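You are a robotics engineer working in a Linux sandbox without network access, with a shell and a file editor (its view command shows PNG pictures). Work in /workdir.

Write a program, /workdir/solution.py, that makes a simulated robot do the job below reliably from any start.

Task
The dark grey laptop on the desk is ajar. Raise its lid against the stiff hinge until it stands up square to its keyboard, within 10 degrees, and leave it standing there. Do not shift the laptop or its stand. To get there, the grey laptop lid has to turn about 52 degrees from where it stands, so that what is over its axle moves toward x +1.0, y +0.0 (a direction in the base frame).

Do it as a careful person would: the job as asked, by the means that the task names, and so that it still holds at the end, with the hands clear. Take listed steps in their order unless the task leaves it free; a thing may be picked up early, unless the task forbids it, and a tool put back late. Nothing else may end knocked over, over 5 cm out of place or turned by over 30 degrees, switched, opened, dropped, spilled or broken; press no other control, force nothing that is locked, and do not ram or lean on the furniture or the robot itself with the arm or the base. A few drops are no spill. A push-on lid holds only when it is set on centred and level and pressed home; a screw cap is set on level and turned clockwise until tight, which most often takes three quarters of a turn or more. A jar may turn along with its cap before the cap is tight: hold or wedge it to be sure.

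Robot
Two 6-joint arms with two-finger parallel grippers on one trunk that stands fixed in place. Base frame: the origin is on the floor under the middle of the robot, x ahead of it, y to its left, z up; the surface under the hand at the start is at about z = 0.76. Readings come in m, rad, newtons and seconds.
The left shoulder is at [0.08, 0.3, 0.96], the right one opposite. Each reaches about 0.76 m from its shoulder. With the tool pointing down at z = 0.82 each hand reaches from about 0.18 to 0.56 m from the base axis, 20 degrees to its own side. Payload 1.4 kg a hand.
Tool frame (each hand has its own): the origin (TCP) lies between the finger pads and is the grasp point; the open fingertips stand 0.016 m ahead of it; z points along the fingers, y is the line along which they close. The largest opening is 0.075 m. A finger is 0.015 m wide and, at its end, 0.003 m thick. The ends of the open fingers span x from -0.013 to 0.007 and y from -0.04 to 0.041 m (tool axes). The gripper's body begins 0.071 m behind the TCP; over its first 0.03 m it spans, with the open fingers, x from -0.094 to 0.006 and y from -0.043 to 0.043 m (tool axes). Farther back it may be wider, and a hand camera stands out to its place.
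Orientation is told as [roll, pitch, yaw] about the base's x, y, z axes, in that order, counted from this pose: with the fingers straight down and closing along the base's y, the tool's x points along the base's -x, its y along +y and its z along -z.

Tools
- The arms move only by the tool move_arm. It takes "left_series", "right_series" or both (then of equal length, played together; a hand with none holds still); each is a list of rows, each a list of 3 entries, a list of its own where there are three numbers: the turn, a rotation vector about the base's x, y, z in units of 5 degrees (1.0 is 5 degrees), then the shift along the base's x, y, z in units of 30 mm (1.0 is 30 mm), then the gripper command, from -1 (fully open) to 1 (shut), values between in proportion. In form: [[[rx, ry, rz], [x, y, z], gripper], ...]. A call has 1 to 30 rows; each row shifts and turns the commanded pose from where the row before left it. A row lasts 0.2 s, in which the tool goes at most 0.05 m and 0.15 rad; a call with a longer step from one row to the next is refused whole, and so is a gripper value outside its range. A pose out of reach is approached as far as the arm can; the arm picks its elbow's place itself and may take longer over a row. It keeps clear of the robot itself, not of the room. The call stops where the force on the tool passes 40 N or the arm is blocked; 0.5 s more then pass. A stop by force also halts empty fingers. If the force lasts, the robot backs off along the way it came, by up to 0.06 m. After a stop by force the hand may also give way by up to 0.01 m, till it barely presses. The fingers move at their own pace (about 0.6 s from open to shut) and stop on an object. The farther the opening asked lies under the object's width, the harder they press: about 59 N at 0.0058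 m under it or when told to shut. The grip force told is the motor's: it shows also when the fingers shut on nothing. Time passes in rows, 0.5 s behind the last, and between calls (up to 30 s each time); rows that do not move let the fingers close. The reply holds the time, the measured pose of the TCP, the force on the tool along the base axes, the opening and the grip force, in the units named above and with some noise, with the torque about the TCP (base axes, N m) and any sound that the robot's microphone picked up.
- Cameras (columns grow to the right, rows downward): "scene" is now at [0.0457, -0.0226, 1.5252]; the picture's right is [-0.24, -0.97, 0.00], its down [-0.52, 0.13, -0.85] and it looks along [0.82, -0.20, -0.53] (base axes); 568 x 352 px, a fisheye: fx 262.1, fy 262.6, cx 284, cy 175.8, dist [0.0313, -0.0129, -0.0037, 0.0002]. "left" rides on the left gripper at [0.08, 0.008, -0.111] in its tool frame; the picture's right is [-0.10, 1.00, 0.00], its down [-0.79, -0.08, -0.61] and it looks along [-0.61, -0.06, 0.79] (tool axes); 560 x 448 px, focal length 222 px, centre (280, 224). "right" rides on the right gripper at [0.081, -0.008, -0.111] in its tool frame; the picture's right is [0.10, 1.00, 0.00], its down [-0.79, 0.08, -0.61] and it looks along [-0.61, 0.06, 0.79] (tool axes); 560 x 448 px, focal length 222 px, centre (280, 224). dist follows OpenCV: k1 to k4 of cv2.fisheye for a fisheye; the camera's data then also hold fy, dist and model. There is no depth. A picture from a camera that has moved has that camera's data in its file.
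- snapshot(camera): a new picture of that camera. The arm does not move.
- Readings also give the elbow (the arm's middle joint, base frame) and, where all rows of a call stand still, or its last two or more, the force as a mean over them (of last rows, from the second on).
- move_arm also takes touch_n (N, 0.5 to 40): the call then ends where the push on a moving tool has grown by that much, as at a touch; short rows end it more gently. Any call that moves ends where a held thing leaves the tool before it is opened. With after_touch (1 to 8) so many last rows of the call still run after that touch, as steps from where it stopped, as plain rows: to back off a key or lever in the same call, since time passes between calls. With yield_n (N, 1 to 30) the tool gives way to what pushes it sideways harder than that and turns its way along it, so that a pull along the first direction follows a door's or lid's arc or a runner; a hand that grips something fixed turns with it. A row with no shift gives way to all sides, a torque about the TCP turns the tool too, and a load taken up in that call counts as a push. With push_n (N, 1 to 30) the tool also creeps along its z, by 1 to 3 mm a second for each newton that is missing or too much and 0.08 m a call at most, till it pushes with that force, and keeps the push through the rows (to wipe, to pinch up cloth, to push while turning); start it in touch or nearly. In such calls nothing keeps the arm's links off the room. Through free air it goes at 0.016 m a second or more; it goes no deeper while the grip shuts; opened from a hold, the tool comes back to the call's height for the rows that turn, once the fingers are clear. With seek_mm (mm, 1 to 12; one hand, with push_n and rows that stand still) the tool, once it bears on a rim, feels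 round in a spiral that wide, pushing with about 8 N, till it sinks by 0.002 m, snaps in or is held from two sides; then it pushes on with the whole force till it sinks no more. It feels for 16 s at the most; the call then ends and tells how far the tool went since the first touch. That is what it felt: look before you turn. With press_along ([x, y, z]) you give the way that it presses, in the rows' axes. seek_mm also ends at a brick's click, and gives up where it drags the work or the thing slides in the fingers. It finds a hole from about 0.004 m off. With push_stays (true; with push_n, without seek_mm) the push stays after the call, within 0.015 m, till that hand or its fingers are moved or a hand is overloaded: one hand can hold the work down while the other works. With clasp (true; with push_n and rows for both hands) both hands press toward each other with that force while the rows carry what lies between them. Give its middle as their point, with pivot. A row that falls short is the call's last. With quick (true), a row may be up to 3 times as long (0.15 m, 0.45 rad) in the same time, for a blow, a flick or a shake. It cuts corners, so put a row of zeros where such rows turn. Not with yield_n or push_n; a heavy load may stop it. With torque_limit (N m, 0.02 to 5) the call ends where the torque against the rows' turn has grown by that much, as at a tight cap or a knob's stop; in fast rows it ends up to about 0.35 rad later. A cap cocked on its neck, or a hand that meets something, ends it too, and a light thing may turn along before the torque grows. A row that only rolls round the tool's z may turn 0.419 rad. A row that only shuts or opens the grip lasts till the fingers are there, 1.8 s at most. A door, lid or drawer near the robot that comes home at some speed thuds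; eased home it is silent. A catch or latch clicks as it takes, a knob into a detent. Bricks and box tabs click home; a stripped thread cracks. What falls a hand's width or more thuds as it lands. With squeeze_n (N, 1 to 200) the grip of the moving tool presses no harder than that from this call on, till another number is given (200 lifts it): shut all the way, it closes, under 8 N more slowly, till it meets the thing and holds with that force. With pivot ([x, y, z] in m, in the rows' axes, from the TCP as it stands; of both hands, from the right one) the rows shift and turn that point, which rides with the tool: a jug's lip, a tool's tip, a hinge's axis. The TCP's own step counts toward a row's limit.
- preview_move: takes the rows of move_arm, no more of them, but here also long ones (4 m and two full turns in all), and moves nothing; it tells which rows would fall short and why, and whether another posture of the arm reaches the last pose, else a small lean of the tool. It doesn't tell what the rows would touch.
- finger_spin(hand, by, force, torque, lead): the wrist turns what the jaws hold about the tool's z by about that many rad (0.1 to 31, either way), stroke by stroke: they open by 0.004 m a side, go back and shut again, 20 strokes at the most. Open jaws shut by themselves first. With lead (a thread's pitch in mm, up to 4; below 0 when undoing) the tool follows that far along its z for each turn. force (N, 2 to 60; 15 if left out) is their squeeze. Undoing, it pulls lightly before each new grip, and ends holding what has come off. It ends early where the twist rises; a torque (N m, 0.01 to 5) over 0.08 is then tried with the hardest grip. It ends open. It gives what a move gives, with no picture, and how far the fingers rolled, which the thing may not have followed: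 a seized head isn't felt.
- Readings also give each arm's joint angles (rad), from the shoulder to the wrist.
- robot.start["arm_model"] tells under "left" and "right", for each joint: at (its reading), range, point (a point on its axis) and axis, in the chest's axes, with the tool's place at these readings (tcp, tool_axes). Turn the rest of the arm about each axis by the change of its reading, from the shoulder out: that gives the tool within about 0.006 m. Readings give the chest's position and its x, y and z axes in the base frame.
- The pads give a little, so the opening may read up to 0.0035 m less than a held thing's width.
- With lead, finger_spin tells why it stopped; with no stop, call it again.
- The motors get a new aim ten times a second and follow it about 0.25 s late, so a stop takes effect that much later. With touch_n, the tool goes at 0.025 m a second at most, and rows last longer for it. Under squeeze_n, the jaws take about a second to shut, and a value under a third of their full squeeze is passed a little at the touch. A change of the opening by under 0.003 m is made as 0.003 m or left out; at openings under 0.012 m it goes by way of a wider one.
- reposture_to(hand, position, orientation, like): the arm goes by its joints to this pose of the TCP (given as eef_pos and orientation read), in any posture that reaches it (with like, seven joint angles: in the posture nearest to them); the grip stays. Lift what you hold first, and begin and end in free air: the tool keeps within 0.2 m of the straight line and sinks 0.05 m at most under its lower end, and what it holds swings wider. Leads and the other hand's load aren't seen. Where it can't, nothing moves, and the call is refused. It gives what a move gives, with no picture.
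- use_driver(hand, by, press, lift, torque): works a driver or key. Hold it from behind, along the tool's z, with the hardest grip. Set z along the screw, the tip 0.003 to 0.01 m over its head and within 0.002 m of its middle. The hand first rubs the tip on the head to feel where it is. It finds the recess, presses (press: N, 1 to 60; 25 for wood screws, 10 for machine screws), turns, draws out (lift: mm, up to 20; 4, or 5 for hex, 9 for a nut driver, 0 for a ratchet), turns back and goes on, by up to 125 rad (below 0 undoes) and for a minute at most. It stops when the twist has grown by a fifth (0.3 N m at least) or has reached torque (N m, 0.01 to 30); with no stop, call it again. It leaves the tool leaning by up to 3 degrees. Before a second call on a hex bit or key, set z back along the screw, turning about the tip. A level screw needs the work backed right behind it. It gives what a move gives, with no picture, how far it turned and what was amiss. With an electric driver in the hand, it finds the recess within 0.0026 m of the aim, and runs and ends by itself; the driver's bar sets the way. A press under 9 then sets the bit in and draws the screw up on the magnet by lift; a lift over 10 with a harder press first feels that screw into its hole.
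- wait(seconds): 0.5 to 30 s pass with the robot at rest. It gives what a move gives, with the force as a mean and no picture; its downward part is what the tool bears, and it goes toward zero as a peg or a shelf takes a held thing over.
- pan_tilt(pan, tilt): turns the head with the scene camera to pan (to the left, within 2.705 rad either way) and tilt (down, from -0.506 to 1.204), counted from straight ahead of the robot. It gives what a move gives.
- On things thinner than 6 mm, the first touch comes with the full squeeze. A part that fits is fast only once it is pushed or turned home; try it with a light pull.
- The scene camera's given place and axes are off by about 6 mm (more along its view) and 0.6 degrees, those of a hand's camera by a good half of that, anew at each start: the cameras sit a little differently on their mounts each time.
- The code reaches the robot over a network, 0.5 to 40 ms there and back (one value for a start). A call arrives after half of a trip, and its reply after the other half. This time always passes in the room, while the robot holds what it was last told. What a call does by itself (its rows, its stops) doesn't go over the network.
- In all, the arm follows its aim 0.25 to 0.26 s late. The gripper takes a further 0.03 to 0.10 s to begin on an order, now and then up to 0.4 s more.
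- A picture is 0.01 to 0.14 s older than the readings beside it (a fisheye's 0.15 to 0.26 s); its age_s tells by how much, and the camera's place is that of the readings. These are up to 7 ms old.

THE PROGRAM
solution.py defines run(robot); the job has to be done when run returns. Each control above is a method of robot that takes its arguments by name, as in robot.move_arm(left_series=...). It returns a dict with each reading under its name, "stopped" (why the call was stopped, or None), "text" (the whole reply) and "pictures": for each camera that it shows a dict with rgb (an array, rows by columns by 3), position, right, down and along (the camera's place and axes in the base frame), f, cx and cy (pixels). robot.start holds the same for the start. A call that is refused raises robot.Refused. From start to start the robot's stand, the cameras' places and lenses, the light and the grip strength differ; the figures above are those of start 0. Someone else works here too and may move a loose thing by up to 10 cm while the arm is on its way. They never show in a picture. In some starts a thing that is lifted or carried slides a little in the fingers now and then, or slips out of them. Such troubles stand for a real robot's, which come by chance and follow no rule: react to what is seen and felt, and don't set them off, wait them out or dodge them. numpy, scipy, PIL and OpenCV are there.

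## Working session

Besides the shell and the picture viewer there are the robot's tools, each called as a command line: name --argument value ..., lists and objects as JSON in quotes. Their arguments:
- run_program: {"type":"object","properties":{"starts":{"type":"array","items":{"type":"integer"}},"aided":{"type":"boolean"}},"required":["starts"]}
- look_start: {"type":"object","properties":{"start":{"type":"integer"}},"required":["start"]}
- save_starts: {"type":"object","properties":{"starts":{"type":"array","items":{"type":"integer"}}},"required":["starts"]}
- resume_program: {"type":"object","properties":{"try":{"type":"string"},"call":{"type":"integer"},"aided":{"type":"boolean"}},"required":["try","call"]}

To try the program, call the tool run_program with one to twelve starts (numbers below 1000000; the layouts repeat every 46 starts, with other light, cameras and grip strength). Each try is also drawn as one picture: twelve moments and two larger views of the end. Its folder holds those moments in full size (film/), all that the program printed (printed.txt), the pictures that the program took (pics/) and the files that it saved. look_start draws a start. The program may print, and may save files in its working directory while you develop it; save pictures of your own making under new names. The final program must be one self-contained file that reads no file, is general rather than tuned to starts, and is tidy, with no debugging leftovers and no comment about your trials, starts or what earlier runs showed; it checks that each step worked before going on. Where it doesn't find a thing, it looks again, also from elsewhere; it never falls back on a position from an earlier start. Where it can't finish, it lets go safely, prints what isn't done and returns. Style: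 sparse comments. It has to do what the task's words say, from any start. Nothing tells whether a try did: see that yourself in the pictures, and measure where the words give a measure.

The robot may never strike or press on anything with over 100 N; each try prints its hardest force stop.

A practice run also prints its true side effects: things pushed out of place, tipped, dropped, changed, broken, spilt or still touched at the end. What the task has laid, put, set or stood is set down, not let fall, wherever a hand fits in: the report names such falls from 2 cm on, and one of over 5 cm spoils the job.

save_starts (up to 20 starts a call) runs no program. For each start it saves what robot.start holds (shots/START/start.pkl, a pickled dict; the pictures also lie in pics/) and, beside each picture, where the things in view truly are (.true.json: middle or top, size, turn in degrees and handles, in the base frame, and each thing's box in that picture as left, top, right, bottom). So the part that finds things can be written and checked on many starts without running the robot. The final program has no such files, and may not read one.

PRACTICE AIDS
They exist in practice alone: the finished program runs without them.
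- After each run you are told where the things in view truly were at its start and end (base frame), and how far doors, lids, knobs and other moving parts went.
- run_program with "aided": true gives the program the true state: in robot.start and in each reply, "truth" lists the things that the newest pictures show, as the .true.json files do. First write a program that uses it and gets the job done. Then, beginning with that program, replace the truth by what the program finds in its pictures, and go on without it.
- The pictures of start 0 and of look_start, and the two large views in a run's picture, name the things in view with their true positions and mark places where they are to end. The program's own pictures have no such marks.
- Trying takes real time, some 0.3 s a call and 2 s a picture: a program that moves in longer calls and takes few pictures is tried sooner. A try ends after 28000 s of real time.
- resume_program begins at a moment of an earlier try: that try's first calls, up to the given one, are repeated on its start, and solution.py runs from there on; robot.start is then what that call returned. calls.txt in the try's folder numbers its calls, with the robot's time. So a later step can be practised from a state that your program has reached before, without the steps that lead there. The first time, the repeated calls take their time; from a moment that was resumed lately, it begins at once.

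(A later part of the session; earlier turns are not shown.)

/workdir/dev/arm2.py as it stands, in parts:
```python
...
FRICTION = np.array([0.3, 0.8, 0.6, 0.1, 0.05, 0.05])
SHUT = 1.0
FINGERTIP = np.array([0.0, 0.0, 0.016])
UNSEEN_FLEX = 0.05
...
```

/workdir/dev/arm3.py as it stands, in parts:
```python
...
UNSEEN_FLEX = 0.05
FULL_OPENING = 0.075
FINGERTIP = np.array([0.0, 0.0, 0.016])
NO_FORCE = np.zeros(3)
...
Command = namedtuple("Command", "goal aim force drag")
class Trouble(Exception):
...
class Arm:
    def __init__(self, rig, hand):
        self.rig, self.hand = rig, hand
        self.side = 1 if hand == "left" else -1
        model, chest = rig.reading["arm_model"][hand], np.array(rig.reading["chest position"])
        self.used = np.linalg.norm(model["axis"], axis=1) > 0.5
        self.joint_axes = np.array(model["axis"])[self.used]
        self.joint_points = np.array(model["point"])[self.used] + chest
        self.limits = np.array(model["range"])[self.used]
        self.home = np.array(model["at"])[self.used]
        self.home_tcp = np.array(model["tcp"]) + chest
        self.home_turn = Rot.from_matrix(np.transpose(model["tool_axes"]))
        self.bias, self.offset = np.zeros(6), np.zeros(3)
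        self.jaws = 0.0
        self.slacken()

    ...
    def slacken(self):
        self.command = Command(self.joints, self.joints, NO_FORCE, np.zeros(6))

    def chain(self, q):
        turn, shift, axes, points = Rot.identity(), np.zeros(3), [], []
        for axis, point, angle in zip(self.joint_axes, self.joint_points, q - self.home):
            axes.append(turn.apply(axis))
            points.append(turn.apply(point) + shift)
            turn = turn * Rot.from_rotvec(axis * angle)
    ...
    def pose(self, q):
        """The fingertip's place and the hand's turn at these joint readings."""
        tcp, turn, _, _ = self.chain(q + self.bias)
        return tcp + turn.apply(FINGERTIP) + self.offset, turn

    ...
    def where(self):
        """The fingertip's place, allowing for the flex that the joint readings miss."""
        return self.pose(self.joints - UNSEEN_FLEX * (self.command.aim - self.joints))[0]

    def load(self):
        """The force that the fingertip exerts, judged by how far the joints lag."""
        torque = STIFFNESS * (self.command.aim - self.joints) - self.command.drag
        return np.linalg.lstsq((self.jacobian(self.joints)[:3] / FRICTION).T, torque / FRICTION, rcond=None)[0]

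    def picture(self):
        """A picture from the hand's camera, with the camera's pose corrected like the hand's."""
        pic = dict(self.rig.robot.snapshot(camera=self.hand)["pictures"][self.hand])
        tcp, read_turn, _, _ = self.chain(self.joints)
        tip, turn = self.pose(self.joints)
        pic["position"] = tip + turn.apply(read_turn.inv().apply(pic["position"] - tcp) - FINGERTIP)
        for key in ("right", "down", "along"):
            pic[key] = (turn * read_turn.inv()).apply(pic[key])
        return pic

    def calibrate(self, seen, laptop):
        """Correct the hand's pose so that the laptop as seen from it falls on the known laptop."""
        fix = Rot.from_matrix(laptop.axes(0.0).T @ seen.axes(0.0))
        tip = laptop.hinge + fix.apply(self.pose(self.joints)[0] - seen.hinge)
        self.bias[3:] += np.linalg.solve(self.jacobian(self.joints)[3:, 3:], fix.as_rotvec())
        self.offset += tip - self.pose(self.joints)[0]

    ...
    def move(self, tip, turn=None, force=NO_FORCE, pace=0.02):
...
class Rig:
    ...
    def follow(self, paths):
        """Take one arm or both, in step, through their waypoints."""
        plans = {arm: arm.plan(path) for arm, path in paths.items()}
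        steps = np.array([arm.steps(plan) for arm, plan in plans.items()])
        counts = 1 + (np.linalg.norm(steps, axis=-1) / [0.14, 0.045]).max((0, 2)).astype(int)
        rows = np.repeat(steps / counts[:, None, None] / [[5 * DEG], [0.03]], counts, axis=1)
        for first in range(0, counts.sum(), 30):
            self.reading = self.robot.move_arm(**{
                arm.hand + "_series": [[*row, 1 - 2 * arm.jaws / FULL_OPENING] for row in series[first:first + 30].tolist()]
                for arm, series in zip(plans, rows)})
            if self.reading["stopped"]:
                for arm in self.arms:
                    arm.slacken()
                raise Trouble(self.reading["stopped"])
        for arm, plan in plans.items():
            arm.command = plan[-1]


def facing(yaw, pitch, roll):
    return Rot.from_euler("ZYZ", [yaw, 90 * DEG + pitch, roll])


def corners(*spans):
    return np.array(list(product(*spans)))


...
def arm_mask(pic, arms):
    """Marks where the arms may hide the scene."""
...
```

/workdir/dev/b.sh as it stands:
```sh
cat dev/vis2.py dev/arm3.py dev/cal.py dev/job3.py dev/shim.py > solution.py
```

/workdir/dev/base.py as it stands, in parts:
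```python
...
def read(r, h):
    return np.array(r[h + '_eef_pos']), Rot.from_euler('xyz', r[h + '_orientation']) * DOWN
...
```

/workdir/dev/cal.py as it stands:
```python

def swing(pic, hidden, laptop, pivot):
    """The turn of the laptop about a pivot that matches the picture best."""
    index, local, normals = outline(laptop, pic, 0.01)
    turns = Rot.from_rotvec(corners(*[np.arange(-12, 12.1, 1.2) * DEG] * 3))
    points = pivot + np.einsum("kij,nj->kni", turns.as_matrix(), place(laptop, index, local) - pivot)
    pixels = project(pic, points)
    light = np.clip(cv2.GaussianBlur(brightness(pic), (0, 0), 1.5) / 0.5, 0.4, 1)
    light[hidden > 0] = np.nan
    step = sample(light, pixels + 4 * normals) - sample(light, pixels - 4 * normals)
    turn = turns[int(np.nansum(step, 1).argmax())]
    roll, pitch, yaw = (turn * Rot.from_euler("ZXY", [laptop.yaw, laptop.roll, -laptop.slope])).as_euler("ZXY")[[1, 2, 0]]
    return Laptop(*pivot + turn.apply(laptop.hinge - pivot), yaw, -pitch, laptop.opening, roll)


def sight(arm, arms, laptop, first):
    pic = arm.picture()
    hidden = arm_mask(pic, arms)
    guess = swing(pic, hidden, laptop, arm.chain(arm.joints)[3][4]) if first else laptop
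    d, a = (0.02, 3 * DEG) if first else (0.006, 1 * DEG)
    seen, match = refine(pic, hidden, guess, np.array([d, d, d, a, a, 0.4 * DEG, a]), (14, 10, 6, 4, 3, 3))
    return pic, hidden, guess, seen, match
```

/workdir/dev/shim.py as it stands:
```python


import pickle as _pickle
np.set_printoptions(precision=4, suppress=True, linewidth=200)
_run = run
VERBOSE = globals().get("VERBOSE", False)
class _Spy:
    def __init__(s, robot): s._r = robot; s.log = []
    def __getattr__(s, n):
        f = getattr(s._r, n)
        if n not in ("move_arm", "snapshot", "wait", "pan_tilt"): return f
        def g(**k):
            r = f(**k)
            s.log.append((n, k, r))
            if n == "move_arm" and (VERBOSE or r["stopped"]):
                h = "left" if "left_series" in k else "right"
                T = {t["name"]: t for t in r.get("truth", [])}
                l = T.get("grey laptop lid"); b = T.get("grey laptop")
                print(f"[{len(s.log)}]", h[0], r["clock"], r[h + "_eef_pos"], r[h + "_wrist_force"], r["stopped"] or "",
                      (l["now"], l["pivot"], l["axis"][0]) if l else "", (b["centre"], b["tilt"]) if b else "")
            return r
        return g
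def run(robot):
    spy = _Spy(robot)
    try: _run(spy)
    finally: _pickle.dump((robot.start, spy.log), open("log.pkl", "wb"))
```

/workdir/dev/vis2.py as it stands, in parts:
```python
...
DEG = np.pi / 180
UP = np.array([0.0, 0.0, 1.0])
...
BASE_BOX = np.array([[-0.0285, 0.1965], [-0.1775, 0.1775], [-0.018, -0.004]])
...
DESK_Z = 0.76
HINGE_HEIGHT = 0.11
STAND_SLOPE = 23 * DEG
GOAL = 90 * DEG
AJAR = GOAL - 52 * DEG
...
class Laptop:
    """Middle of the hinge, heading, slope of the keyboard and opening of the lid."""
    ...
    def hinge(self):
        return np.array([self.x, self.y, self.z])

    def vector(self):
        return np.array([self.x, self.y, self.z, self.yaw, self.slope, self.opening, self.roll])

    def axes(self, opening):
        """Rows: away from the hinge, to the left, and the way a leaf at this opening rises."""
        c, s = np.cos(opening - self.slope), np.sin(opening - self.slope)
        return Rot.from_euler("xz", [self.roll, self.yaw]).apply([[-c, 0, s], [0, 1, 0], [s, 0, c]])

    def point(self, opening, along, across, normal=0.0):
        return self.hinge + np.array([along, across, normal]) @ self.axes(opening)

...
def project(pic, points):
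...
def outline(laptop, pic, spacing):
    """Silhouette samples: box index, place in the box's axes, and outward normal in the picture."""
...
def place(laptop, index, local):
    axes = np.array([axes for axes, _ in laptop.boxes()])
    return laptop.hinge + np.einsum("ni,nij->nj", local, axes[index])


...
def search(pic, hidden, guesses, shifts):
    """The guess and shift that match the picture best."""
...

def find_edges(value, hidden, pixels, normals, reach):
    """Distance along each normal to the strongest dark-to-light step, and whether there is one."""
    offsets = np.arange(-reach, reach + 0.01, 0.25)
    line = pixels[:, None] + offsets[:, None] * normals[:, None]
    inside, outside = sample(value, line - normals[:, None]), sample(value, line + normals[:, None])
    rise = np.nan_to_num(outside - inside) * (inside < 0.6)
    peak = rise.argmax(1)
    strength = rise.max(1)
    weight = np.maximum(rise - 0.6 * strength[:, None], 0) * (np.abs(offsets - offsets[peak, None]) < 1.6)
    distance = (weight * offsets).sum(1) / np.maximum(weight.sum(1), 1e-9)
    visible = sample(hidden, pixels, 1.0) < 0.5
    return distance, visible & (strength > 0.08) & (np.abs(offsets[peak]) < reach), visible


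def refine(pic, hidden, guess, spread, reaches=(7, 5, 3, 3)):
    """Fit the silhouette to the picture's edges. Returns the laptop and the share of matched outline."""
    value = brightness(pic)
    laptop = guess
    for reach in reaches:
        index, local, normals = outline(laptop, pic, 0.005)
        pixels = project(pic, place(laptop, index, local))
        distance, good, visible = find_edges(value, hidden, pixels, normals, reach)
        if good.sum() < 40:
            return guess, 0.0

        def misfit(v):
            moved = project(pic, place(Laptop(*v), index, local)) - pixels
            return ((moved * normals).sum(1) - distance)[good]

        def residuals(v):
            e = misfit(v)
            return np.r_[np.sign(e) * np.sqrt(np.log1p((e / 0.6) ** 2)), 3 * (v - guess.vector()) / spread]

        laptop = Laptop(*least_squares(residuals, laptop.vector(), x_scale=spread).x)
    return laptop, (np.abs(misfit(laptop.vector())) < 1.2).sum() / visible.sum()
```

View /tmp/m.png

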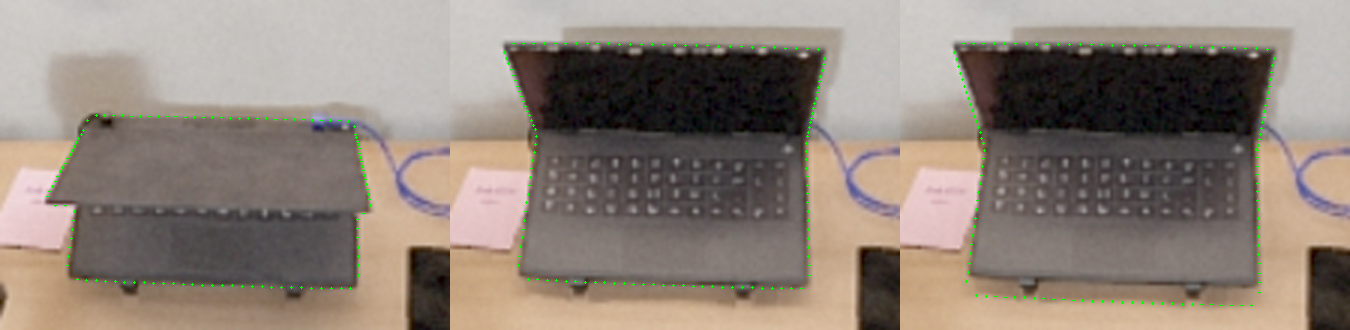

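```bash
cd /workdir && python3 - <<'E'
a=open('dev/arm3.py').read()
a=a.replace('FULL_OPENING = 0.075\n','SHUT = 1.0\n').replace('[[*row, 1 - 2 * arm.jaws / FULL_OPENING] for','[[*row, SHUT] for').replace("        self.jaws = 0.0\n","")
i=a.index('    def load(self)'); j=a.index('    def picture(')
a=a[:i]+a[j:]
a=a.replace('''        self.command = Command(self.joints, self.joints, NO_FORCE, np.zeros(6))
''','''        self.command = Command(self.joints, self.joints, NO_FORCE, np.zeros(6))

    def anchor(self):
        """In free air: take the place that the arm has reached as the one it was sent to."""
        goal, aim, force, drag = self.command
        self.command = Command(self.joints, aim + self.joints - goal, force, drag)
''')
open('dev/arm3.py','w').write(a)
v=open('dev/vis2.py').read()
v=v.replace("def refine(pic, hidden, guess, spread, reaches=(7, 5, 3, 3)):","def refine(pic, hidden, guess, spread, reaches):")
c=open('dev/cal.py').read()
sw=c[c.index('def swing'):c.index('def sight')]
sw=sw.replace('''    roll, pitch, yaw = (turn * Rot.from_euler("ZXY", [laptop.yaw, laptop.roll, -laptop.slope])).as_euler("ZXY")[[1, 2, 0]]''','''    yaw, roll, pitch = (turn * Rot.from_euler("ZXY", [laptop.yaw, laptop.roll, -laptop.slope])).as_euler("ZXY")''')
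v=v.replace('def find_edges',sw+'def find_edges')
open('dev/vis3.py','w').write(v)
E
cat > dev/job4.py <<'E'


HEAD_VIEWS = [(0.0, 0.72), (0.3, 0.6), (-0.3, 0.6), (0.0, 0.45)]
FRONT_EDGE, PALM_REST = BASE_BOX[0, 1], -0.002
LIP_ACROSS = 0.095
LIFT_RADIUS, LIFT_ACROSS = 0.182, 0.05
RESTING_PUSH, MAX_PUSH = 12.0, 26.0
STROKE = 2 * DEG
SQUARE = 6 * DEG


def survey(rig, expected=None):
    """Find the laptop with the head's camera."""
    spread = np.array([0.03, 0.03, 0.008, 8 * DEG, 1 * DEG, 15 * DEG, 0.7 * DEG])
    openings = AJAR + DEG * (np.arange(-15, 61, 7.5) if expected else np.array([-15, 0, 15]))
    guesses = [Laptop(0.0, 0.0, DESK_Z + HINGE_HEIGHT, yaw * DEG, STAND_SLOPE, opening)
               for yaw in range(-24, 25, 8) for opening in openings]
    desk = corners(np.arange(0.6, 1.0, 0.015), np.arange(-0.45, 0.45, 0.015), [0.0])
    for pan, tilt in HEAD_VIEWS:
        rig.robot.pan_tilt(pan=pan, tilt=tilt)
        rig.robot.wait(seconds=0.5)
        pic = rig.robot.snapshot(camera="scene")["pictures"]["scene"]
        hidden = arm_mask(pic, rig.arms)
        for guess in [expected, None] if expected else [None]:
            guess = guess or search(pic, hidden, guesses, desk)
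            laptop, match = refine(pic, hidden, guess, spread, (8, 7, 5, 3, 3))
            print("scene", laptop.hinge.round(3), (laptop.vector()[3:] / DEG).round(1), round(match, 2))  #D
            if match > 0.7:
                return laptop
    raise Trouble("the laptop was not found")


def look(arm, laptop, tip, turn, rough=False):
    """Go to a viewpoint and correct the hand's pose by how the laptop appears from there."""
    place_spread, turn_spread = (0.02, 3 * DEG) if rough else (0.006, 1 * DEG)
    spread = np.array([*[place_spread] * 3, turn_spread, turn_spread, 0.4 * DEG, turn_spread])
    for aside in ([0, 0, 0], [-0.03, 0, 0.03], [-0.02, arm.side * 0.03, 0.01]):
        arm.move(tip + aside, turn)
        miss = (arm.pose(arm.joints)[0] - arm.pose(arm.command.goal)[0]) * 1e3; before = arm.where()  #D
        pic = arm.picture()
        hidden = arm_mask(pic, arm.rig.arms)
        guess = swing(pic, hidden, laptop, arm.chain(arm.joints)[3][4]) if rough else laptop
        seen, match = refine(pic, hidden, guess, spread, (14, 10, 6, 4, 3, 3))
        print("look", arm.hand[0], round(match, 2), "miss", miss.round(), end=" " if match > 0.62 else "\n")  #D
        if match > 0.62:
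            arm.calibrate(seen, laptop)
            print((arm.bias[3:] / DEG).round(1), ((arm.where() - before) * 1e3).round())  #D
            return
    raise Trouble(f"the {arm.hand} hand does not see the laptop where it should be")


class Lift:
    """One go at the lid: one hand holds the laptop down while the other pushes the lid up."""

    def __init__(self, rig, laptop, lip_across):
        self.rig, self.laptop = rig, laptop
        self.lifter, self.holder = rig.arms if laptop.y > 0 else rig.arms[::-1]
        self.away = np.array([np.cos(laptop.yaw), np.sin(laptop.yaw), 0.0])
        self.seat = laptop.point(0.0, FRONT_EDGE - 0.004, self.holder.side * lip_across, PALM_REST)

    def heading(self, arm, inward, pitch, roll):
        return facing(self.laptop.yaw - arm.side * inward * DEG, pitch * DEG, -arm.side * roll * DEG)

    def holding_turn(self):
        """The fingertips' edge lies along the slope; the hand stands steeper as the lid makes room."""
        share = np.clip((self.laptop.opening - 42 * DEG) / (20 * DEG), 0, 1)
        inward, pitch = (np.array([58, 33]) + 10 * share) * DEG
        slope = Rot.from_euler("ZY", [self.laptop.yaw, -self.laptop.slope])
        return slope * facing(-self.holder.side * inward, pitch, -self.holder.side * 90 * DEG)

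    def holding_force(self, push):
        """Presses the laptop down and pulls its stand against the push on the lid."""
        press = np.clip(1.4 * np.linalg.norm(push), 15.0, 26.0)
        return -press * UP - max(1.0, 0.6 * push @ self.away - 3.0) * self.away

    def lifting_pose(self, opening):
        tip = self.laptop.point(opening, LIFT_RADIUS, self.holder.side * LIFT_ACROSS)
        return tip, self.heading(self.lifter, 25, np.interp(opening, [AJAR, GOAL], [4, -8]), 100)

    def check_hold(self):
        along, across, normal = self.laptop.axes(0.0) @ (self.holder.where() - self.seat)
        if not (-0.022 < along < 0.013 and abs(across) < 0.016 and abs(normal) < 0.01):
            raise Trouble("the holding fingers are not seated on the laptop")

    def felt_lid(self):
        """The lifting fingertip's distance from the hinge and its angle over the keyboard."""
        along, _, normal = self.laptop.axes(0.0) @ (self.lifter.where() - self.laptop.hinge)
        return np.hypot(along, normal), np.arctan2(normal, along)

    def take_bearings(self):
        for arm in self.rig.arms:
            arm.bias, arm.offset = np.zeros(6), np.zeros(3)
            viewpoint = self.laptop.hinge + [-0.31, arm.side * 0.16, 0.08]
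            look(arm, self.laptop, viewpoint, self.heading(arm, 20, 35, 0), rough=True)

    def hold_down(self):
        """Set the fingertips on the palm rest and draw them down it until the stand's lip catches them."""
        arm, side = self.holder, self.holder.side
        spot = self.seat - 0.014 * self.laptop.axes(0.0)[0]
        arm.move(spot + [-0.13, side * 0.09, 0.13], self.heading(arm, 25, 29, 90))
        look(arm, self.laptop, spot + [-0.06, side * 0.07, 0.04], self.heading(arm, 25, 29, 90))
        arm.move(spot + [-0.05, side * 0.02, 0.015], self.holding_turn())
        arm.move(spot + 0.008 * UP, pace=0.01)
        arm.move(spot, force=-3 * UP, pace=0.003)
        local = lambda: (self.laptop.axes(0.0) @ (arm.where() - self.seat) * 1e3).round()  #D
        print("hold", local(), end=" ")  #D
        self.check_hold()
        for force in (-4.5 * UP - 1.5 * self.away, -9 * UP - 2.5 * self.away, self.holding_force(NO_FORCE)):
            arm.move(self.seat, force=force, pace=0.003)
            print(local(), end=" ")  #D
            self.check_hold()
        print()  #D

    def touch_lid(self):
        arm, side = self.lifter, self.lifter.side
        spot, turn = self.lifting_pose(self.laptop.opening)
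        normal = self.laptop.axes(self.laptop.opening)[2]
        under = spot - 0.022 * normal
        look(arm, self.laptop, under + [-0.06, side * 0.12, 0], turn)
        arm.move(under + [-0.04, side * 0.02, 0], turn)
        arm.move(under, pace=0.01)
        arm.move(spot - 0.005 * normal, force=3 * normal, pace=0.004)
        print("touch %.0f %.1f" % (self.felt_lid()[0] * 1e3, self.felt_lid()[1] / DEG))  #D
        if np.linalg.norm(arm.where() - spot) > 0.018:
            raise Trouble("the lifting fingers did not meet the lid")

    def raise_lid(self):
        """Push in short strokes, each only as hard as the hinge demands."""
        push, laptop = 5.0, self.laptop
        radius, laptop.opening = self.felt_lid()
        for _ in range(100):
            target = min(laptop.opening + STROKE, GOAL)
            along, _, normal = laptop.axes(target)
            force = push * (normal - np.clip(20 * (radius - LIFT_RADIUS) - 0.05, -0.15, 0.3) * along)
            stroke = [force] * 4 + [force * min(1.0, RESTING_PUSH / push)]
            self.rig.follow({self.lifter: [(*self.lifting_pose(target), f) for f in stroke],
                             self.holder: [(self.seat, self.holding_turn(), self.holding_force(f)) for f in stroke]})
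            radius, laptop.opening = self.felt_lid()
            T = {t["name"]: t for t in self.rig.reading.get("truth", [])}.get("grey laptop lid")  #D
            print("%.1f r%.0f a%.1f" % (push, radius * 1e3, laptop.opening / DEG), *([T["now"], T["pivot"][0]] if T else []), "h%.0f/%.0f/%.0f" % tuple(laptop.axes(0.0) @ (self.holder.where() - self.seat) * 1e3), file=open("strokes.txt", "a"))  #D
            self.check_hold()
            if abs(radius - LIFT_RADIUS) > 0.025 or laptop.opening > target + 4 * DEG:
                raise Trouble("the lid gave way suddenly")
            if laptop.opening > GOAL - 2.5 * DEG:
                return
            push += np.clip(0.4 * (target - laptop.opening) / DEG, -2.0, 0.8)
            if push > MAX_PUSH:
                break
        raise Trouble("the hinge does not yield")

    def let_go(self):
        """Ease off with both hands together, then take them clear, the holding one last."""
        self.rig.follow({arm: [(arm.where(), arm.pose(arm.command.goal)[1], share * arm.command.force)
                               for share in np.linspace(0.8, 0.0, 5)] for arm in self.rig.arms})
        for arm, off in ((self.lifter, [-0.03, 0, -0.012]), (self.holder, [-0.02, 0, 0.025])):
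            arm.move(arm.where() + off, pace=0.01)
            arm.move(arm.where() + [-0.06, arm.side * 0.02, 0.02])
            park(arm)


def park(arm):
    arm.move(arm.home_tcp + [0.05, 0, 0.08], facing(-arm.side * 20 * DEG, 50 * DEG, 0))


def attempt(rig, laptop, lip_across):
    lift = Lift(rig, laptop, lip_across)
    try:
        lift.take_bearings()
        lift.hold_down()
        lift.touch_lid()
        lift.raise_lid()
    except (Trouble, rig.robot.Refused) as trouble:
        print(f"Letting go: {trouble}.")
    lift.let_go()


def run(robot):
    rig = Rig(robot)
    try:
        laptop = survey(rig)
        for arm in rig.arms:
            park(arm)
        for aside in (0.0, 0.0, 0.007, -0.007, 0.0):
            attempt(rig, laptop, LIP_ACROSS + aside)
            laptop = survey(rig, laptop)
            if laptop.opening > GOAL - SQUARE:
                break
        done = abs(laptop.opening - GOAL) < 10 * DEG
        print(f"{'Done' if done else 'Not done'}: the lid stands at {laptop.opening / DEG:.0f} degrees.")
    except (Trouble, robot.Refused) as trouble:
        print(f"Not done: {trouble}.")
E
echo 'cat dev/vis3.py dev/arm3.py dev/job4.py dev/shim.py > solution.py' > dev/b.sh; sh dev/b.sh; python3 -c "import solution"
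cat > dev/sum.py <<'E'
"""Per run: the largest true shift of laptop and stand, and the strokes."""
import pickle,numpy as np,sys,os
for d in sys.argv[1:]:
    S,L=pickle.load(open(d+'/log.pkl','rb')); B=[];St=[];Y=[]
    for n,k,r in L:
        T={t['name']:t for t in r.get('truth',[])}
        if 'grey laptop' in T: B.append(T['grey laptop']['centre']); Y.append(T['grey laptop']['tilt'])
        if 'laptop stand' in T: St.append(T['laptop stand']['centre'])
    f=lambda A:(np.linalg.norm(np.array(A)-A[0],axis=1)*1e3).round() if A else [0]
    s=[l.split() for l in open(d+'/strokes.txt')] if os.path.exists(d+'/strokes.txt') else []
    o=''
    if s:
        p=[float(x[0]) for x in s]; r=[int(x[1][1:]) for x in s]; a=[float(x[2][1:]) for x in s]; h=np.array([[int(v) for v in x[-1][1:].split('/')] for x in s])
        o='n%d push max %.1f end %.1f r %d-%d jump %.1f end %s h %s %s'%(len(s),max(p),p[-1],min(r),max(r),np.diff(a).max(),s[-1][2:4],h.min(0),h.max(0))
    print(d[5:],'laptop %d/%d stand %d/%d'%(max(f(B)),f(B)[-1],max(f(St)),f(St)[-1]),o)
E
cat > /tmp/t.py <<'E'
import sys,pickle,types,time,numpy as np
exec(open('/workdir/dev/vis3.py').read()+open('/workdir/dev/arm3.py').read()+'\n'.join(l for l in open('/workdir/dev/job4.py').read().split('\n') if not l.endswith('#D')))
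_r=refine; M=[]
def refine(*a):
    o=_r(*a); M.append(o[1]); return o
out=[]
for s in range(60):
    S=pickle.load(open(f'/workdir/shots/{s}/start.pkl','rb'))
    R=types.SimpleNamespace(start=S,pan_tilt=lambda **k:0,wait=lambda **k:0,snapshot=lambda **k:S)
    t=time.time()
    try: l=survey(Rig(R)); out.append([*l.hinge*1e3,*l.vector()[3:]/DEG,M[-1],time.time()-t])
    except Trouble: print(s,'fail',M[-1])
out=np.array(out); np.set_printoptions(precision=2,suppress=True); print(out.min(0),out.mean(0),out.max(0),np.sort(out[:,7])[:10],sep='\n')
E
python3 /tmp/t.py
```

```text
8 fail 0.2863070539419087
21 fail 0.3487394957983193
23 fail 0.697594501718213
32 fail 0.29130434782608694
36 fail 0.6972789115646258
41 fail 0.36199095022624433
43 fail 0.6883561643835616
44 fail 0.3487394957983193
46 fail 0.6472602739726028
49 fail 0.28870292887029286
51 fail 0.2422907488986784
53 fail 0.6040955631399317
56 fail 0.6450511945392492
58 fail 0.3512396694214876
59 fail 0.6450511945392492
[795.35 -72.93 846.02  -2.54  22.25  37.24  -0.3    0.71   0.29]
[815.91 -11.61 863.53  -1.89  22.59  38.26   0.16   0.89   0.34]
[833.51  46.46 882.99  -0.53  22.96  57.98   0.43   0.93   0.41]
[0.71 0.79 0.8  0.81 0.86 0.86 0.86 0.87 0.88 0.88]
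```

```bash
cd /workdir && cat > dev/tscene.py <<'E'
import sys,pickle,types,time,numpy as np
exec(open('/workdir/dev/vis3.py').read()+open('/workdir/dev/arm3.py').read()+'\n'.join(l for l in open('/workdir/dev/job4.py').read().split('\n') if not l.endswith('#D')))
_r=refine; M=[]
def refine(*a):
    o=_r(*a); M.append((a,o)); return o
ims=[]
def draw(pic,hid,Ms):
    im=np.ascontiguousarray(pic['rgb'][:,:,::-1]).copy(); im=(255*(im/255)**.7).astype(np.uint8); im[hid>0,1]=np.minimum(im[hid>0,1].astype(int)+40,255)
    c=project(pic,Ms[-1].point(0,.08,0)).astype(int); x,y=max(c[0]-70,0),max(c[1]-55,0)
    im=cv2.resize(im[y:y+100,x:x+140],(420,300),interpolation=cv2.INTER_CUBIC)
    for m,col in zip(Ms,((0,0,255),(0,255,0))):
        ix,l,n=outline(m,pic,.012)
        for p in project(pic,place(m,ix,l)): cv2.circle(im,tuple(((p-[x,y])*3).astype(int).tolist()),1,col,-1)
    ims.append(im)
out=[]
for s in range(60):
    S=pickle.load(open(f'/workdir/shots/{s}/start.pkl','rb'))
    R=types.SimpleNamespace(start=S,pan_tilt=lambda **k:0,wait=lambda **k:0,snapshot=lambda **k:S); HEAD_VIEWS=HEAD_VIEWS[:1]
    t=time.time()
    try: survey(Rig(R))
    except Trouble: pass
    a,(l,m)=max(M,key=lambda x:x[1][1]); M.clear(); out.append([*l.hinge*1e3,*l.vector()[3:]/DEG,m,time.time()-t])
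    if m<.75 or abs(l.opening/DEG-38)>2:
        print(s,'%.2f %.0f guess %.0f'%(m,l.opening/DEG,a[2].opening/DEG),end='; '); draw(a[0],a[1],[a[2],l])
out=np.array(out); np.set_printoptions(precision=2,suppress=True); print('',out.min(0),out.mean(0),out.max(0),np.sort(out[:,7])[:10],sep='\n')
if ims:
    ims=(ims+[ims[0]*0]*6)[:6]; cv2.imwrite('/tmp/m.png',np.vstack([np.hstack(ims[:3]),np.hstack(ims[3:])]))
E
python3 dev/tscene.py
```

```text
8 0.29 22 guess 38; 21 0.35 24 guess 38; 23 0.70 56 guess 53; 26 0.71 58 guess 53; 32 0.29 30 guess 38; 36 0.70 60 guess 53; 41 0.36 28 guess 38; 43 0.69 57 guess 53; 44 0.35 25 guess 38; 46 0.65 56 guess 53; 49 0.29 29 guess 38; 51 0.24 29 guess 38; 53 0.60 58 guess 53; 56 0.65 58 guess 53; 58 0.35 31 guess 38; 59 0.65 60 guess 53; 
[631.69 -72.93 846.02  -3.28  22.25  21.54  -0.3    0.24   0.29]
[793.69  -7.43 864.21  -2.    22.65  39.11   0.09   0.79   0.33]
[833.51  66.88 882.99  -0.53  23.06  60.48   0.43   0.93   0.41]
[0.24 0.29 0.29 0.29 0.35 0.35 0.35 0.36 0.6  0.65]
```

View /tmp/m.png

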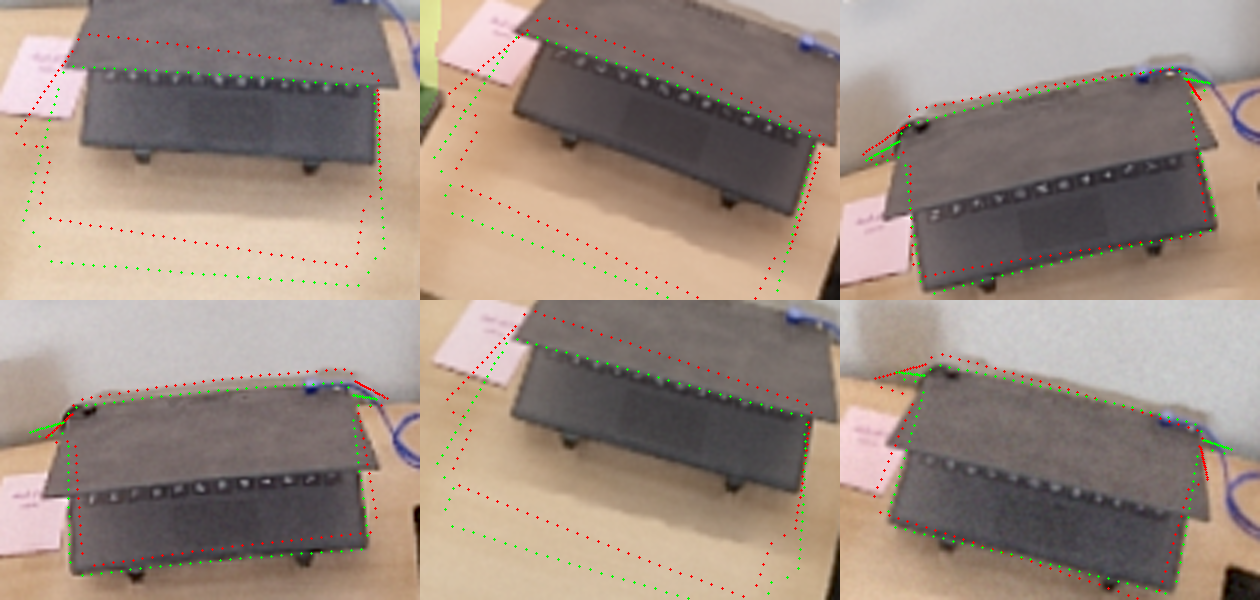

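```bash
cd /workdir && cat dev/vis3.py
```

```text
from collections import namedtuple
from dataclasses import dataclass, replace
from itertools import product

import cv2
import numpy as np
from scipy.ndimage import map_coordinates
from scipy.optimize import least_squares
from scipy.spatial.transform import Rotation as Rot

DEG = np.pi / 180
UP = np.array([0.0, 0.0, 1.0])

# The laptop's shape, as (along, across, normal) extents measured from the middle of its hinge.
BASE_BOX = np.array([[-0.0285, 0.1965], [-0.1775, 0.1775], [-0.018, -0.004]])
LID_BOX = np.array([[0.0, 0.1965], [-0.1775, 0.1775], [0.0, 0.006]])
DESK_Z = 0.76
HINGE_HEIGHT = 0.11
STAND_SLOPE = 23 * DEG
GOAL = 90 * DEG
AJAR = GOAL - 52 * DEG


@dataclass
class Laptop:
    """Middle of the hinge, heading, slope of the keyboard and opening of the lid."""
    x: float
    y: float
    z: float
    yaw: float
    slope: float
    opening: float
    roll: float = 0.0

    @property
    def hinge(self):
        return np.array([self.x, self.y, self.z])

    def vector(self):
        return np.array([self.x, self.y, self.z, self.yaw, self.slope, self.opening, self.roll])

    def axes(self, opening):
        """Rows: away from the hinge, to the left, and the way a leaf at this opening rises."""
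        c, s = np.cos(opening - self.slope), np.sin(opening - self.slope)
        return Rot.from_euler("xz", [self.roll, self.yaw]).apply([[-c, 0, s], [0, 1, 0], [s, 0, c]])

    def point(self, opening, along, across, normal=0.0):
        return self.hinge + np.array([along, across, normal]) @ self.axes(opening)

    def boxes(self):
        return [(self.axes(0.0), BASE_BOX), (self.axes(self.opening), LID_BOX)]


def project(pic, points):
    axes = np.array([pic["right"], pic["down"], pic["along"]])
    x, y, z = np.moveaxis((points - np.asarray(pic["position"])) @ axes.T, -1, 0)
    r = np.maximum(np.hypot(x, y), 1e-9)
    t = np.arctan2(r, z)
    if pic.get("model") == "fisheye":
        scale = t * np.polyval([*pic["dist"][::-1], 1.0], t * t) / r
    else:
        scale = 1 / np.maximum(z, 1e-3)
    return np.stack([pic["cx"] + pic["f"] * scale * x,
                     pic["cy"] + pic.get("fy", pic["f"]) * scale * y], -1)


def sample(image, pixels, outside=np.nan):
    return map_coordinates(image, [pixels[..., 1] - 0.5, pixels[..., 0] - 0.5], order=1, cval=outside)


def brightness(pic):
    value = np.asarray(pic["rgb"], np.float32).mean(2)
    return value / np.percentile(value, 75)


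def outline(laptop, pic, spacing):
    """Silhouette samples: box index, place in the box's axes, and outward normal in the picture."""
    boxes = laptop.boxes()
    hulls = [cv2.convexHull(project(pic, laptop.hinge + np.array(list(product(*box))) @ axes)
                            .astype(np.float32)) for axes, box in boxes]
    found = []
    for b, (axes, box) in enumerate(boxes):
        eye = axes @ (pic["position"] - laptop.hinge)
        faces_eye = np.stack([eye < box[:, 0], eye > box[:, 1]], 1)
        middle = project(pic, laptop.hinge + box.mean(1) @ axes)
        for run, i, j in product((0, 1), repeat=3):
            if faces_eye[1 - run, i] == faces_eye[2, j]:
                continue
            steps = np.arange(box[run, 0] + 0.008, box[run, 1] - 0.006, spacing)
            local = np.zeros((len(steps), 3))
            local[:, run], local[:, 1 - run], local[:, 2] = steps, box[1 - run, i], box[2, j]
            world = laptop.hinge + local @ axes
            pixels = project(pic, world)
            normals = (project(pic, world + 1e-3 * axes[run]) - pixels)[:, ::-1] * [1, -1]
            normals /= np.linalg.norm(normals, axis=1, keepdims=True)
            normals *= np.sign(((pixels - middle) * normals).sum(1, keepdims=True))
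            found += [(b, p, n) for p, px, n in zip(local, pixels, normals)
                      if cv2.pointPolygonTest(hulls[1 - b], tuple(px + 2 * n), True) < -1.5]
    return tuple(np.array(column) for column in zip(*found))


def place(laptop, index, local):
    axes = np.array([axes for axes, _ in laptop.boxes()])
    return laptop.hinge + np.einsum("ni,nij->nj", local, axes[index])


def contrast(light, pixels, normals):
    """How well outlines (last but one axis) enclose a dark patch on a light ground."""
    inner = (pixels + pixels.mean(-2, keepdims=True)) / 2
    return (sample(light, pixels + 4 * normals, 0.5) - sample(light, pixels - 4 * normals, 0.5)
            - sample(light, inner, 0.5)).mean(-1)


def search(pic, hidden, guesses, shifts):
    """The guess and shift that match the picture best."""
    light = np.clip((cv2.GaussianBlur(brightness(pic), (0, 0), 1.0) - 0.4) / 0.25, 0, 1)
    light[hidden > 0] = 0.5
    best = (-np.inf, None)
    for guess in guesses:
        index, local, normals = outline(guess, pic, 0.025)
        score = contrast(light, project(pic, place(guess, index, local) + shifts[:, None]), normals)
        if score.max() > best[0]:
            best = (score.max(), Laptop(*guess.hinge + shifts[score.argmax()], *guess.vector()[3:]))
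    return best[1]


def swing(pic, hidden, laptop, pivot):
    """The turn of the laptop about a pivot that matches the picture best."""
    index, local, normals = outline(laptop, pic, 0.01)
    turns = Rot.from_rotvec(corners(*[np.arange(-12, 12.1, 1.2) * DEG] * 3))
    points = pivot + np.einsum("kij,nj->kni", turns.as_matrix(), place(laptop, index, local) - pivot)
    pixels = project(pic, points)
    light = np.clip(cv2.GaussianBlur(brightness(pic), (0, 0), 1.5) / 0.5, 0.4, 1)
    light[hidden > 0] = np.nan
    step = sample(light, pixels + 4 * normals) - sample(light, pixels - 4 * normals)
    turn = turns[int(np.nansum(step, 1).argmax())]
    yaw, roll, pitch = (turn * Rot.from_euler("ZXY", [laptop.yaw, laptop.roll, -laptop.slope])).as_euler("ZXY")
    return Laptop(*pivot + turn.apply(laptop.hinge - pivot), yaw, -pitch, laptop.opening, roll)


def find_edges(value, hidden, pixels, normals, reach):
    """Distance along each normal to the strongest dark-to-light step, and whether there is one."""
    offsets = np.arange(-reach, reach + 0.01, 0.25)
    line = pixels[:, None] + offsets[:, None] * normals[:, None]
    inside, outside = sample(value, line - normals[:, None]), sample(value, line + normals[:, None])
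    rise = np.nan_to_num(outside - inside) * (inside < 0.6)
    peak = rise.argmax(1)
    strength = rise.max(1)
    weight = np.maximum(rise - 0.6 * strength[:, None], 0) * (np.abs(offsets - offsets[peak, None]) < 1.6)
    distance = (weight * offsets).sum(1) / np.maximum(weight.sum(1), 1e-9)
    visible = sample(hidden, pixels, 1.0) < 0.5
    return distance, visible & (strength > 0.08) & (np.abs(offsets[peak]) < reach), visible


def refine(pic, hidden, guess, spread, reaches):
    """Fit the silhouette to the picture's edges. Returns the laptop and the share of matched outline."""
    value = brightness(pic)
    laptop = guess
    for reach in reaches:
        index, local, normals = outline(laptop, pic, 0.005)
        pixels = project(pic, place(laptop, index, local))
        distance, good, visible = find_edges(value, hidden, pixels, normals, reach)
        if good.sum() < 40:
            return guess, 0.0

        def misfit(v):
            moved = project(pic, place(Laptop(*v), index, local)) - pixels
            return ((moved * normals).sum(1) - distance)[good]

        def residuals(v):
            e = misfit(v)
            return np.r_[np.sign(e) * np.sqrt(np.log1p((e / 0.6) ** 2)), 3 * (v - guess.vector()) / spread]

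        laptop = Laptop(*least_squares(residuals, laptop.vector(), x_scale=spread).x)
    return laptop, (np.abs(misfit(laptop.vector())) < 1.2).sum() / visible.sum()
```

```bash
cd /workdir && cat dev/arm3.py
```

```text
# Joint springs (N m/rad) and dry friction (N m), shoulder to wrist.
STIFFNESS = np.array([80.0, 80.0, 80.0, 10.0, 10.0, 10.0])
FRICTION = np.array([0.3, 0.8, 0.6, 0.1, 0.05, 0.05])
UNSEEN_FLEX = 0.05
SHUT = 1.0
FINGERTIP = np.array([0.0, 0.0, 0.016])
NO_FORCE = np.zeros(3)

# Joint angles to be reached, those aimed at to get there, the fingertip's force and the friction torques.
Command = namedtuple("Command", "goal aim force drag")


class Trouble(Exception):
    pass


class Arm:
    def __init__(self, rig, hand):
        self.rig, self.hand = rig, hand
        self.side = 1 if hand == "left" else -1
        model, chest = rig.reading["arm_model"][hand], np.array(rig.reading["chest position"])
        self.used = np.linalg.norm(model["axis"], axis=1) > 0.5
        self.joint_axes = np.array(model["axis"])[self.used]
        self.joint_points = np.array(model["point"])[self.used] + chest
        self.limits = np.array(model["range"])[self.used]
        self.home = np.array(model["at"])[self.used]
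        self.home_tcp = np.array(model["tcp"]) + chest
        self.home_turn = Rot.from_matrix(np.transpose(model["tool_axes"]))
        self.bias, self.offset = np.zeros(6), np.zeros(3)
        self.slacken()

    @property
    def joints(self):
        return np.array(self.rig.reading[self.hand + "_joint angles"])[self.used]

    def slacken(self):
        self.command = Command(self.joints, self.joints, NO_FORCE, np.zeros(6))

    def anchor(self):
        """In free air: take the place that the arm has reached as the one it was sent to."""
        goal, aim, force, drag = self.command
        self.command = Command(self.joints, aim + self.joints - goal, force, drag)

    def chain(self, q):
        turn, shift, axes, points = Rot.identity(), np.zeros(3), [], []
        for axis, point, angle in zip(self.joint_axes, self.joint_points, q - self.home):
            axes.append(turn.apply(axis))
            points.append(turn.apply(point) + shift)
            turn = turn * Rot.from_rotvec(axis * angle)
            shift = points[-1] - turn.apply(point)
        return turn.apply(self.home_tcp) + shift, turn * self.home_turn, np.array(axes), np.array(points)

    def pose(self, q):
        """The fingertip's place and the hand's turn at these joint readings."""
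        tcp, turn, _, _ = self.chain(q + self.bias)
        return tcp + turn.apply(FINGERTIP) + self.offset, turn

    def jacobian(self, q):
        tcp, turn, axes, points = self.chain(q + self.bias)
        return np.hstack([np.cross(axes, tcp + turn.apply(FINGERTIP) - points), axes]).T

    def solve(self, tip, turn, near):
        def error(q):
            at, heading = self.pose(q)
            return np.r_[at - tip, 0.03 * (heading * turn.inv()).as_rotvec()]
        low, high = self.limits.T + [[0.03], [-0.03]]
        low[2] = 0.6
        q = least_squares(error, np.clip(near, low, high), bounds=(low, high)).x
        if np.linalg.norm(error(q)) > 0.01:
            raise Trouble(f"the {self.hand} hand cannot reach far enough")
        return q

    def where(self):
        """The fingertip's place, allowing for the flex that the joint readings miss."""
        return self.pose(self.joints - UNSEEN_FLEX * (self.command.aim - self.joints))[0]

    def picture(self):
        """A picture from the hand's camera, with the camera's pose corrected like the hand's."""
        pic = dict(self.rig.robot.snapshot(camera=self.hand)["pictures"][self.hand])
        tcp, read_turn, _, _ = self.chain(self.joints)
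        tip, turn = self.pose(self.joints)
        pic["position"] = tip + turn.apply(read_turn.inv().apply(pic["position"] - tcp) - FINGERTIP)
        for key in ("right", "down", "along"):
            pic[key] = (turn * read_turn.inv()).apply(pic[key])
        return pic

    def calibrate(self, seen, laptop):
        """Correct the hand's pose so that the laptop as seen from it falls on the known laptop."""
        fix = Rot.from_matrix(laptop.axes(0.0).T @ seen.axes(0.0))
        tip = laptop.hinge + fix.apply(self.pose(self.joints)[0] - seen.hinge)
        self.bias[3:] += np.linalg.solve(self.jacobian(self.joints)[3:, 3:], fix.as_rotvec())
        self.offset += tip - self.pose(self.joints)[0]

    def bend(self, q, force):
        return self.jacobian(q)[:3].T @ force / STIFFNESS

    def plan(self, path):
        """Commands for (tip, turn, force) waypoints, aiming beyond each by what the joints will yield."""
        commands = [self.command]
        for tip, turn, force in path:
            last = commands[-1]
            goal = self.solve(tip, turn, last.goal)
            motion = goal - last.goal + UNSEEN_FLEX * self.bend(goal, force - last.force)
            largest = np.abs(motion).max()
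            drag = FRICTION * np.tanh(4 * motion / largest) if largest > 1e-4 else last.drag
            aim = goal + (1 + UNSEEN_FLEX) * self.bend(goal, force) + drag / STIFFNESS
            commands.append(Command(goal, aim, force, drag))
        return commands

    def steps(self, commands):
        """The turn and shift of the aim from each command to the next."""
        poses = [self.chain(command.aim)[:2] for command in commands]
        return np.array([[(turn_b * turn_a.inv()).as_rotvec(), b - a]
                         for (a, turn_a), (b, turn_b) in zip(poses, poses[1:])])

    def move(self, tip, turn=None, force=NO_FORCE, pace=0.02):
        at, heading = self.pose(self.command.goal)
        shift, more = tip - at, force - self.command.force
        spin = np.zeros(3) if turn is None else (turn * heading.inv()).as_rotvec()
        n = 1 + int(max(np.linalg.norm(shift) / pace, np.linalg.norm(spin) / 0.12, np.linalg.norm(more) / 2.0))
        self.rig.follow({self: [(at + s * shift, Rot.from_rotvec(s * spin) * heading, self.command.force + s * more)
                                for s in np.arange(1, n + 1) / n]})


class Rig:
    def __init__(self, robot):
        self.robot, self.reading = robot, robot.start
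        self.arms = [Arm(self, "left"), Arm(self, "right")]

    def follow(self, paths):
        """Take one arm or both, in step, through their waypoints."""
        plans = {arm: arm.plan(path) for arm, path in paths.items()}
        steps = np.array([arm.steps(plan) for arm, plan in plans.items()])
        counts = 1 + (np.linalg.norm(steps, axis=-1) / [0.14, 0.045]).max((0, 2)).astype(int)
        rows = np.repeat(steps / counts[:, None, None] / [[5 * DEG], [0.03]], counts, axis=1)
        for first in range(0, counts.sum(), 30):
            self.reading = self.robot.move_arm(**{
                arm.hand + "_series": [[*row, SHUT] for row in series[first:first + 30].tolist()]
                for arm, series in zip(plans, rows)})
            if self.reading["stopped"]:
                for arm in self.arms:
                    arm.slacken()
                raise Trouble(self.reading["stopped"])
        for arm, plan in plans.items():
            arm.command = plan[-1]


def facing(yaw, pitch, roll):
    return Rot.from_euler("ZYZ", [yaw, 90 * DEG + pitch, roll])


def corners(*spans):
    return np.array(list(product(*spans)))


HAND_PARTS = [np.vstack([corners((-0.012, 0.009), (-0.007, 0.007), [0.019]),
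                         corners((-0.055, 0.016), (-0.031, 0.031), (-0.07, -0.055))]),
              corners((-0.094, 0.0), (-0.056, 0.056), (-0.16, -0.066)),
              corners((0.0, 0.11), (-0.03, 0.03), (-0.17, -0.1))]


def arm_mask(pic, arms):
    """Marks where the arms may hide the scene."""
    mask = np.zeros(pic["rgb"].shape[:2], np.float32)
    joint_housing = corners(*[(-0.045, 0.045)] * 3)
    for arm in arms:
        tcp, turn, _, points = arm.chain(arm.joints + arm.bias)
        parts = [tcp + turn.apply(part) for part in HAND_PARTS]
        parts += [np.vstack([a + joint_housing, b + joint_housing]) for a, b in zip(points[1:], points[2:])]
        own_camera = np.linalg.norm(parts[2].mean(0) + arm.offset - pic["position"]) < 0.05
        for part in parts[:2] if own_camera else parts:
            if ((part + arm.offset - pic["position"]) @ pic["along"]).min() > 0 or own_camera:
                pixels = np.clip(project(pic, part + arm.offset), -3e4, 3e4)
                cv2.fillConvexPoly(mask, cv2.convexHull(pixels.astype(np.int32)), 1.0)
    return mask
```

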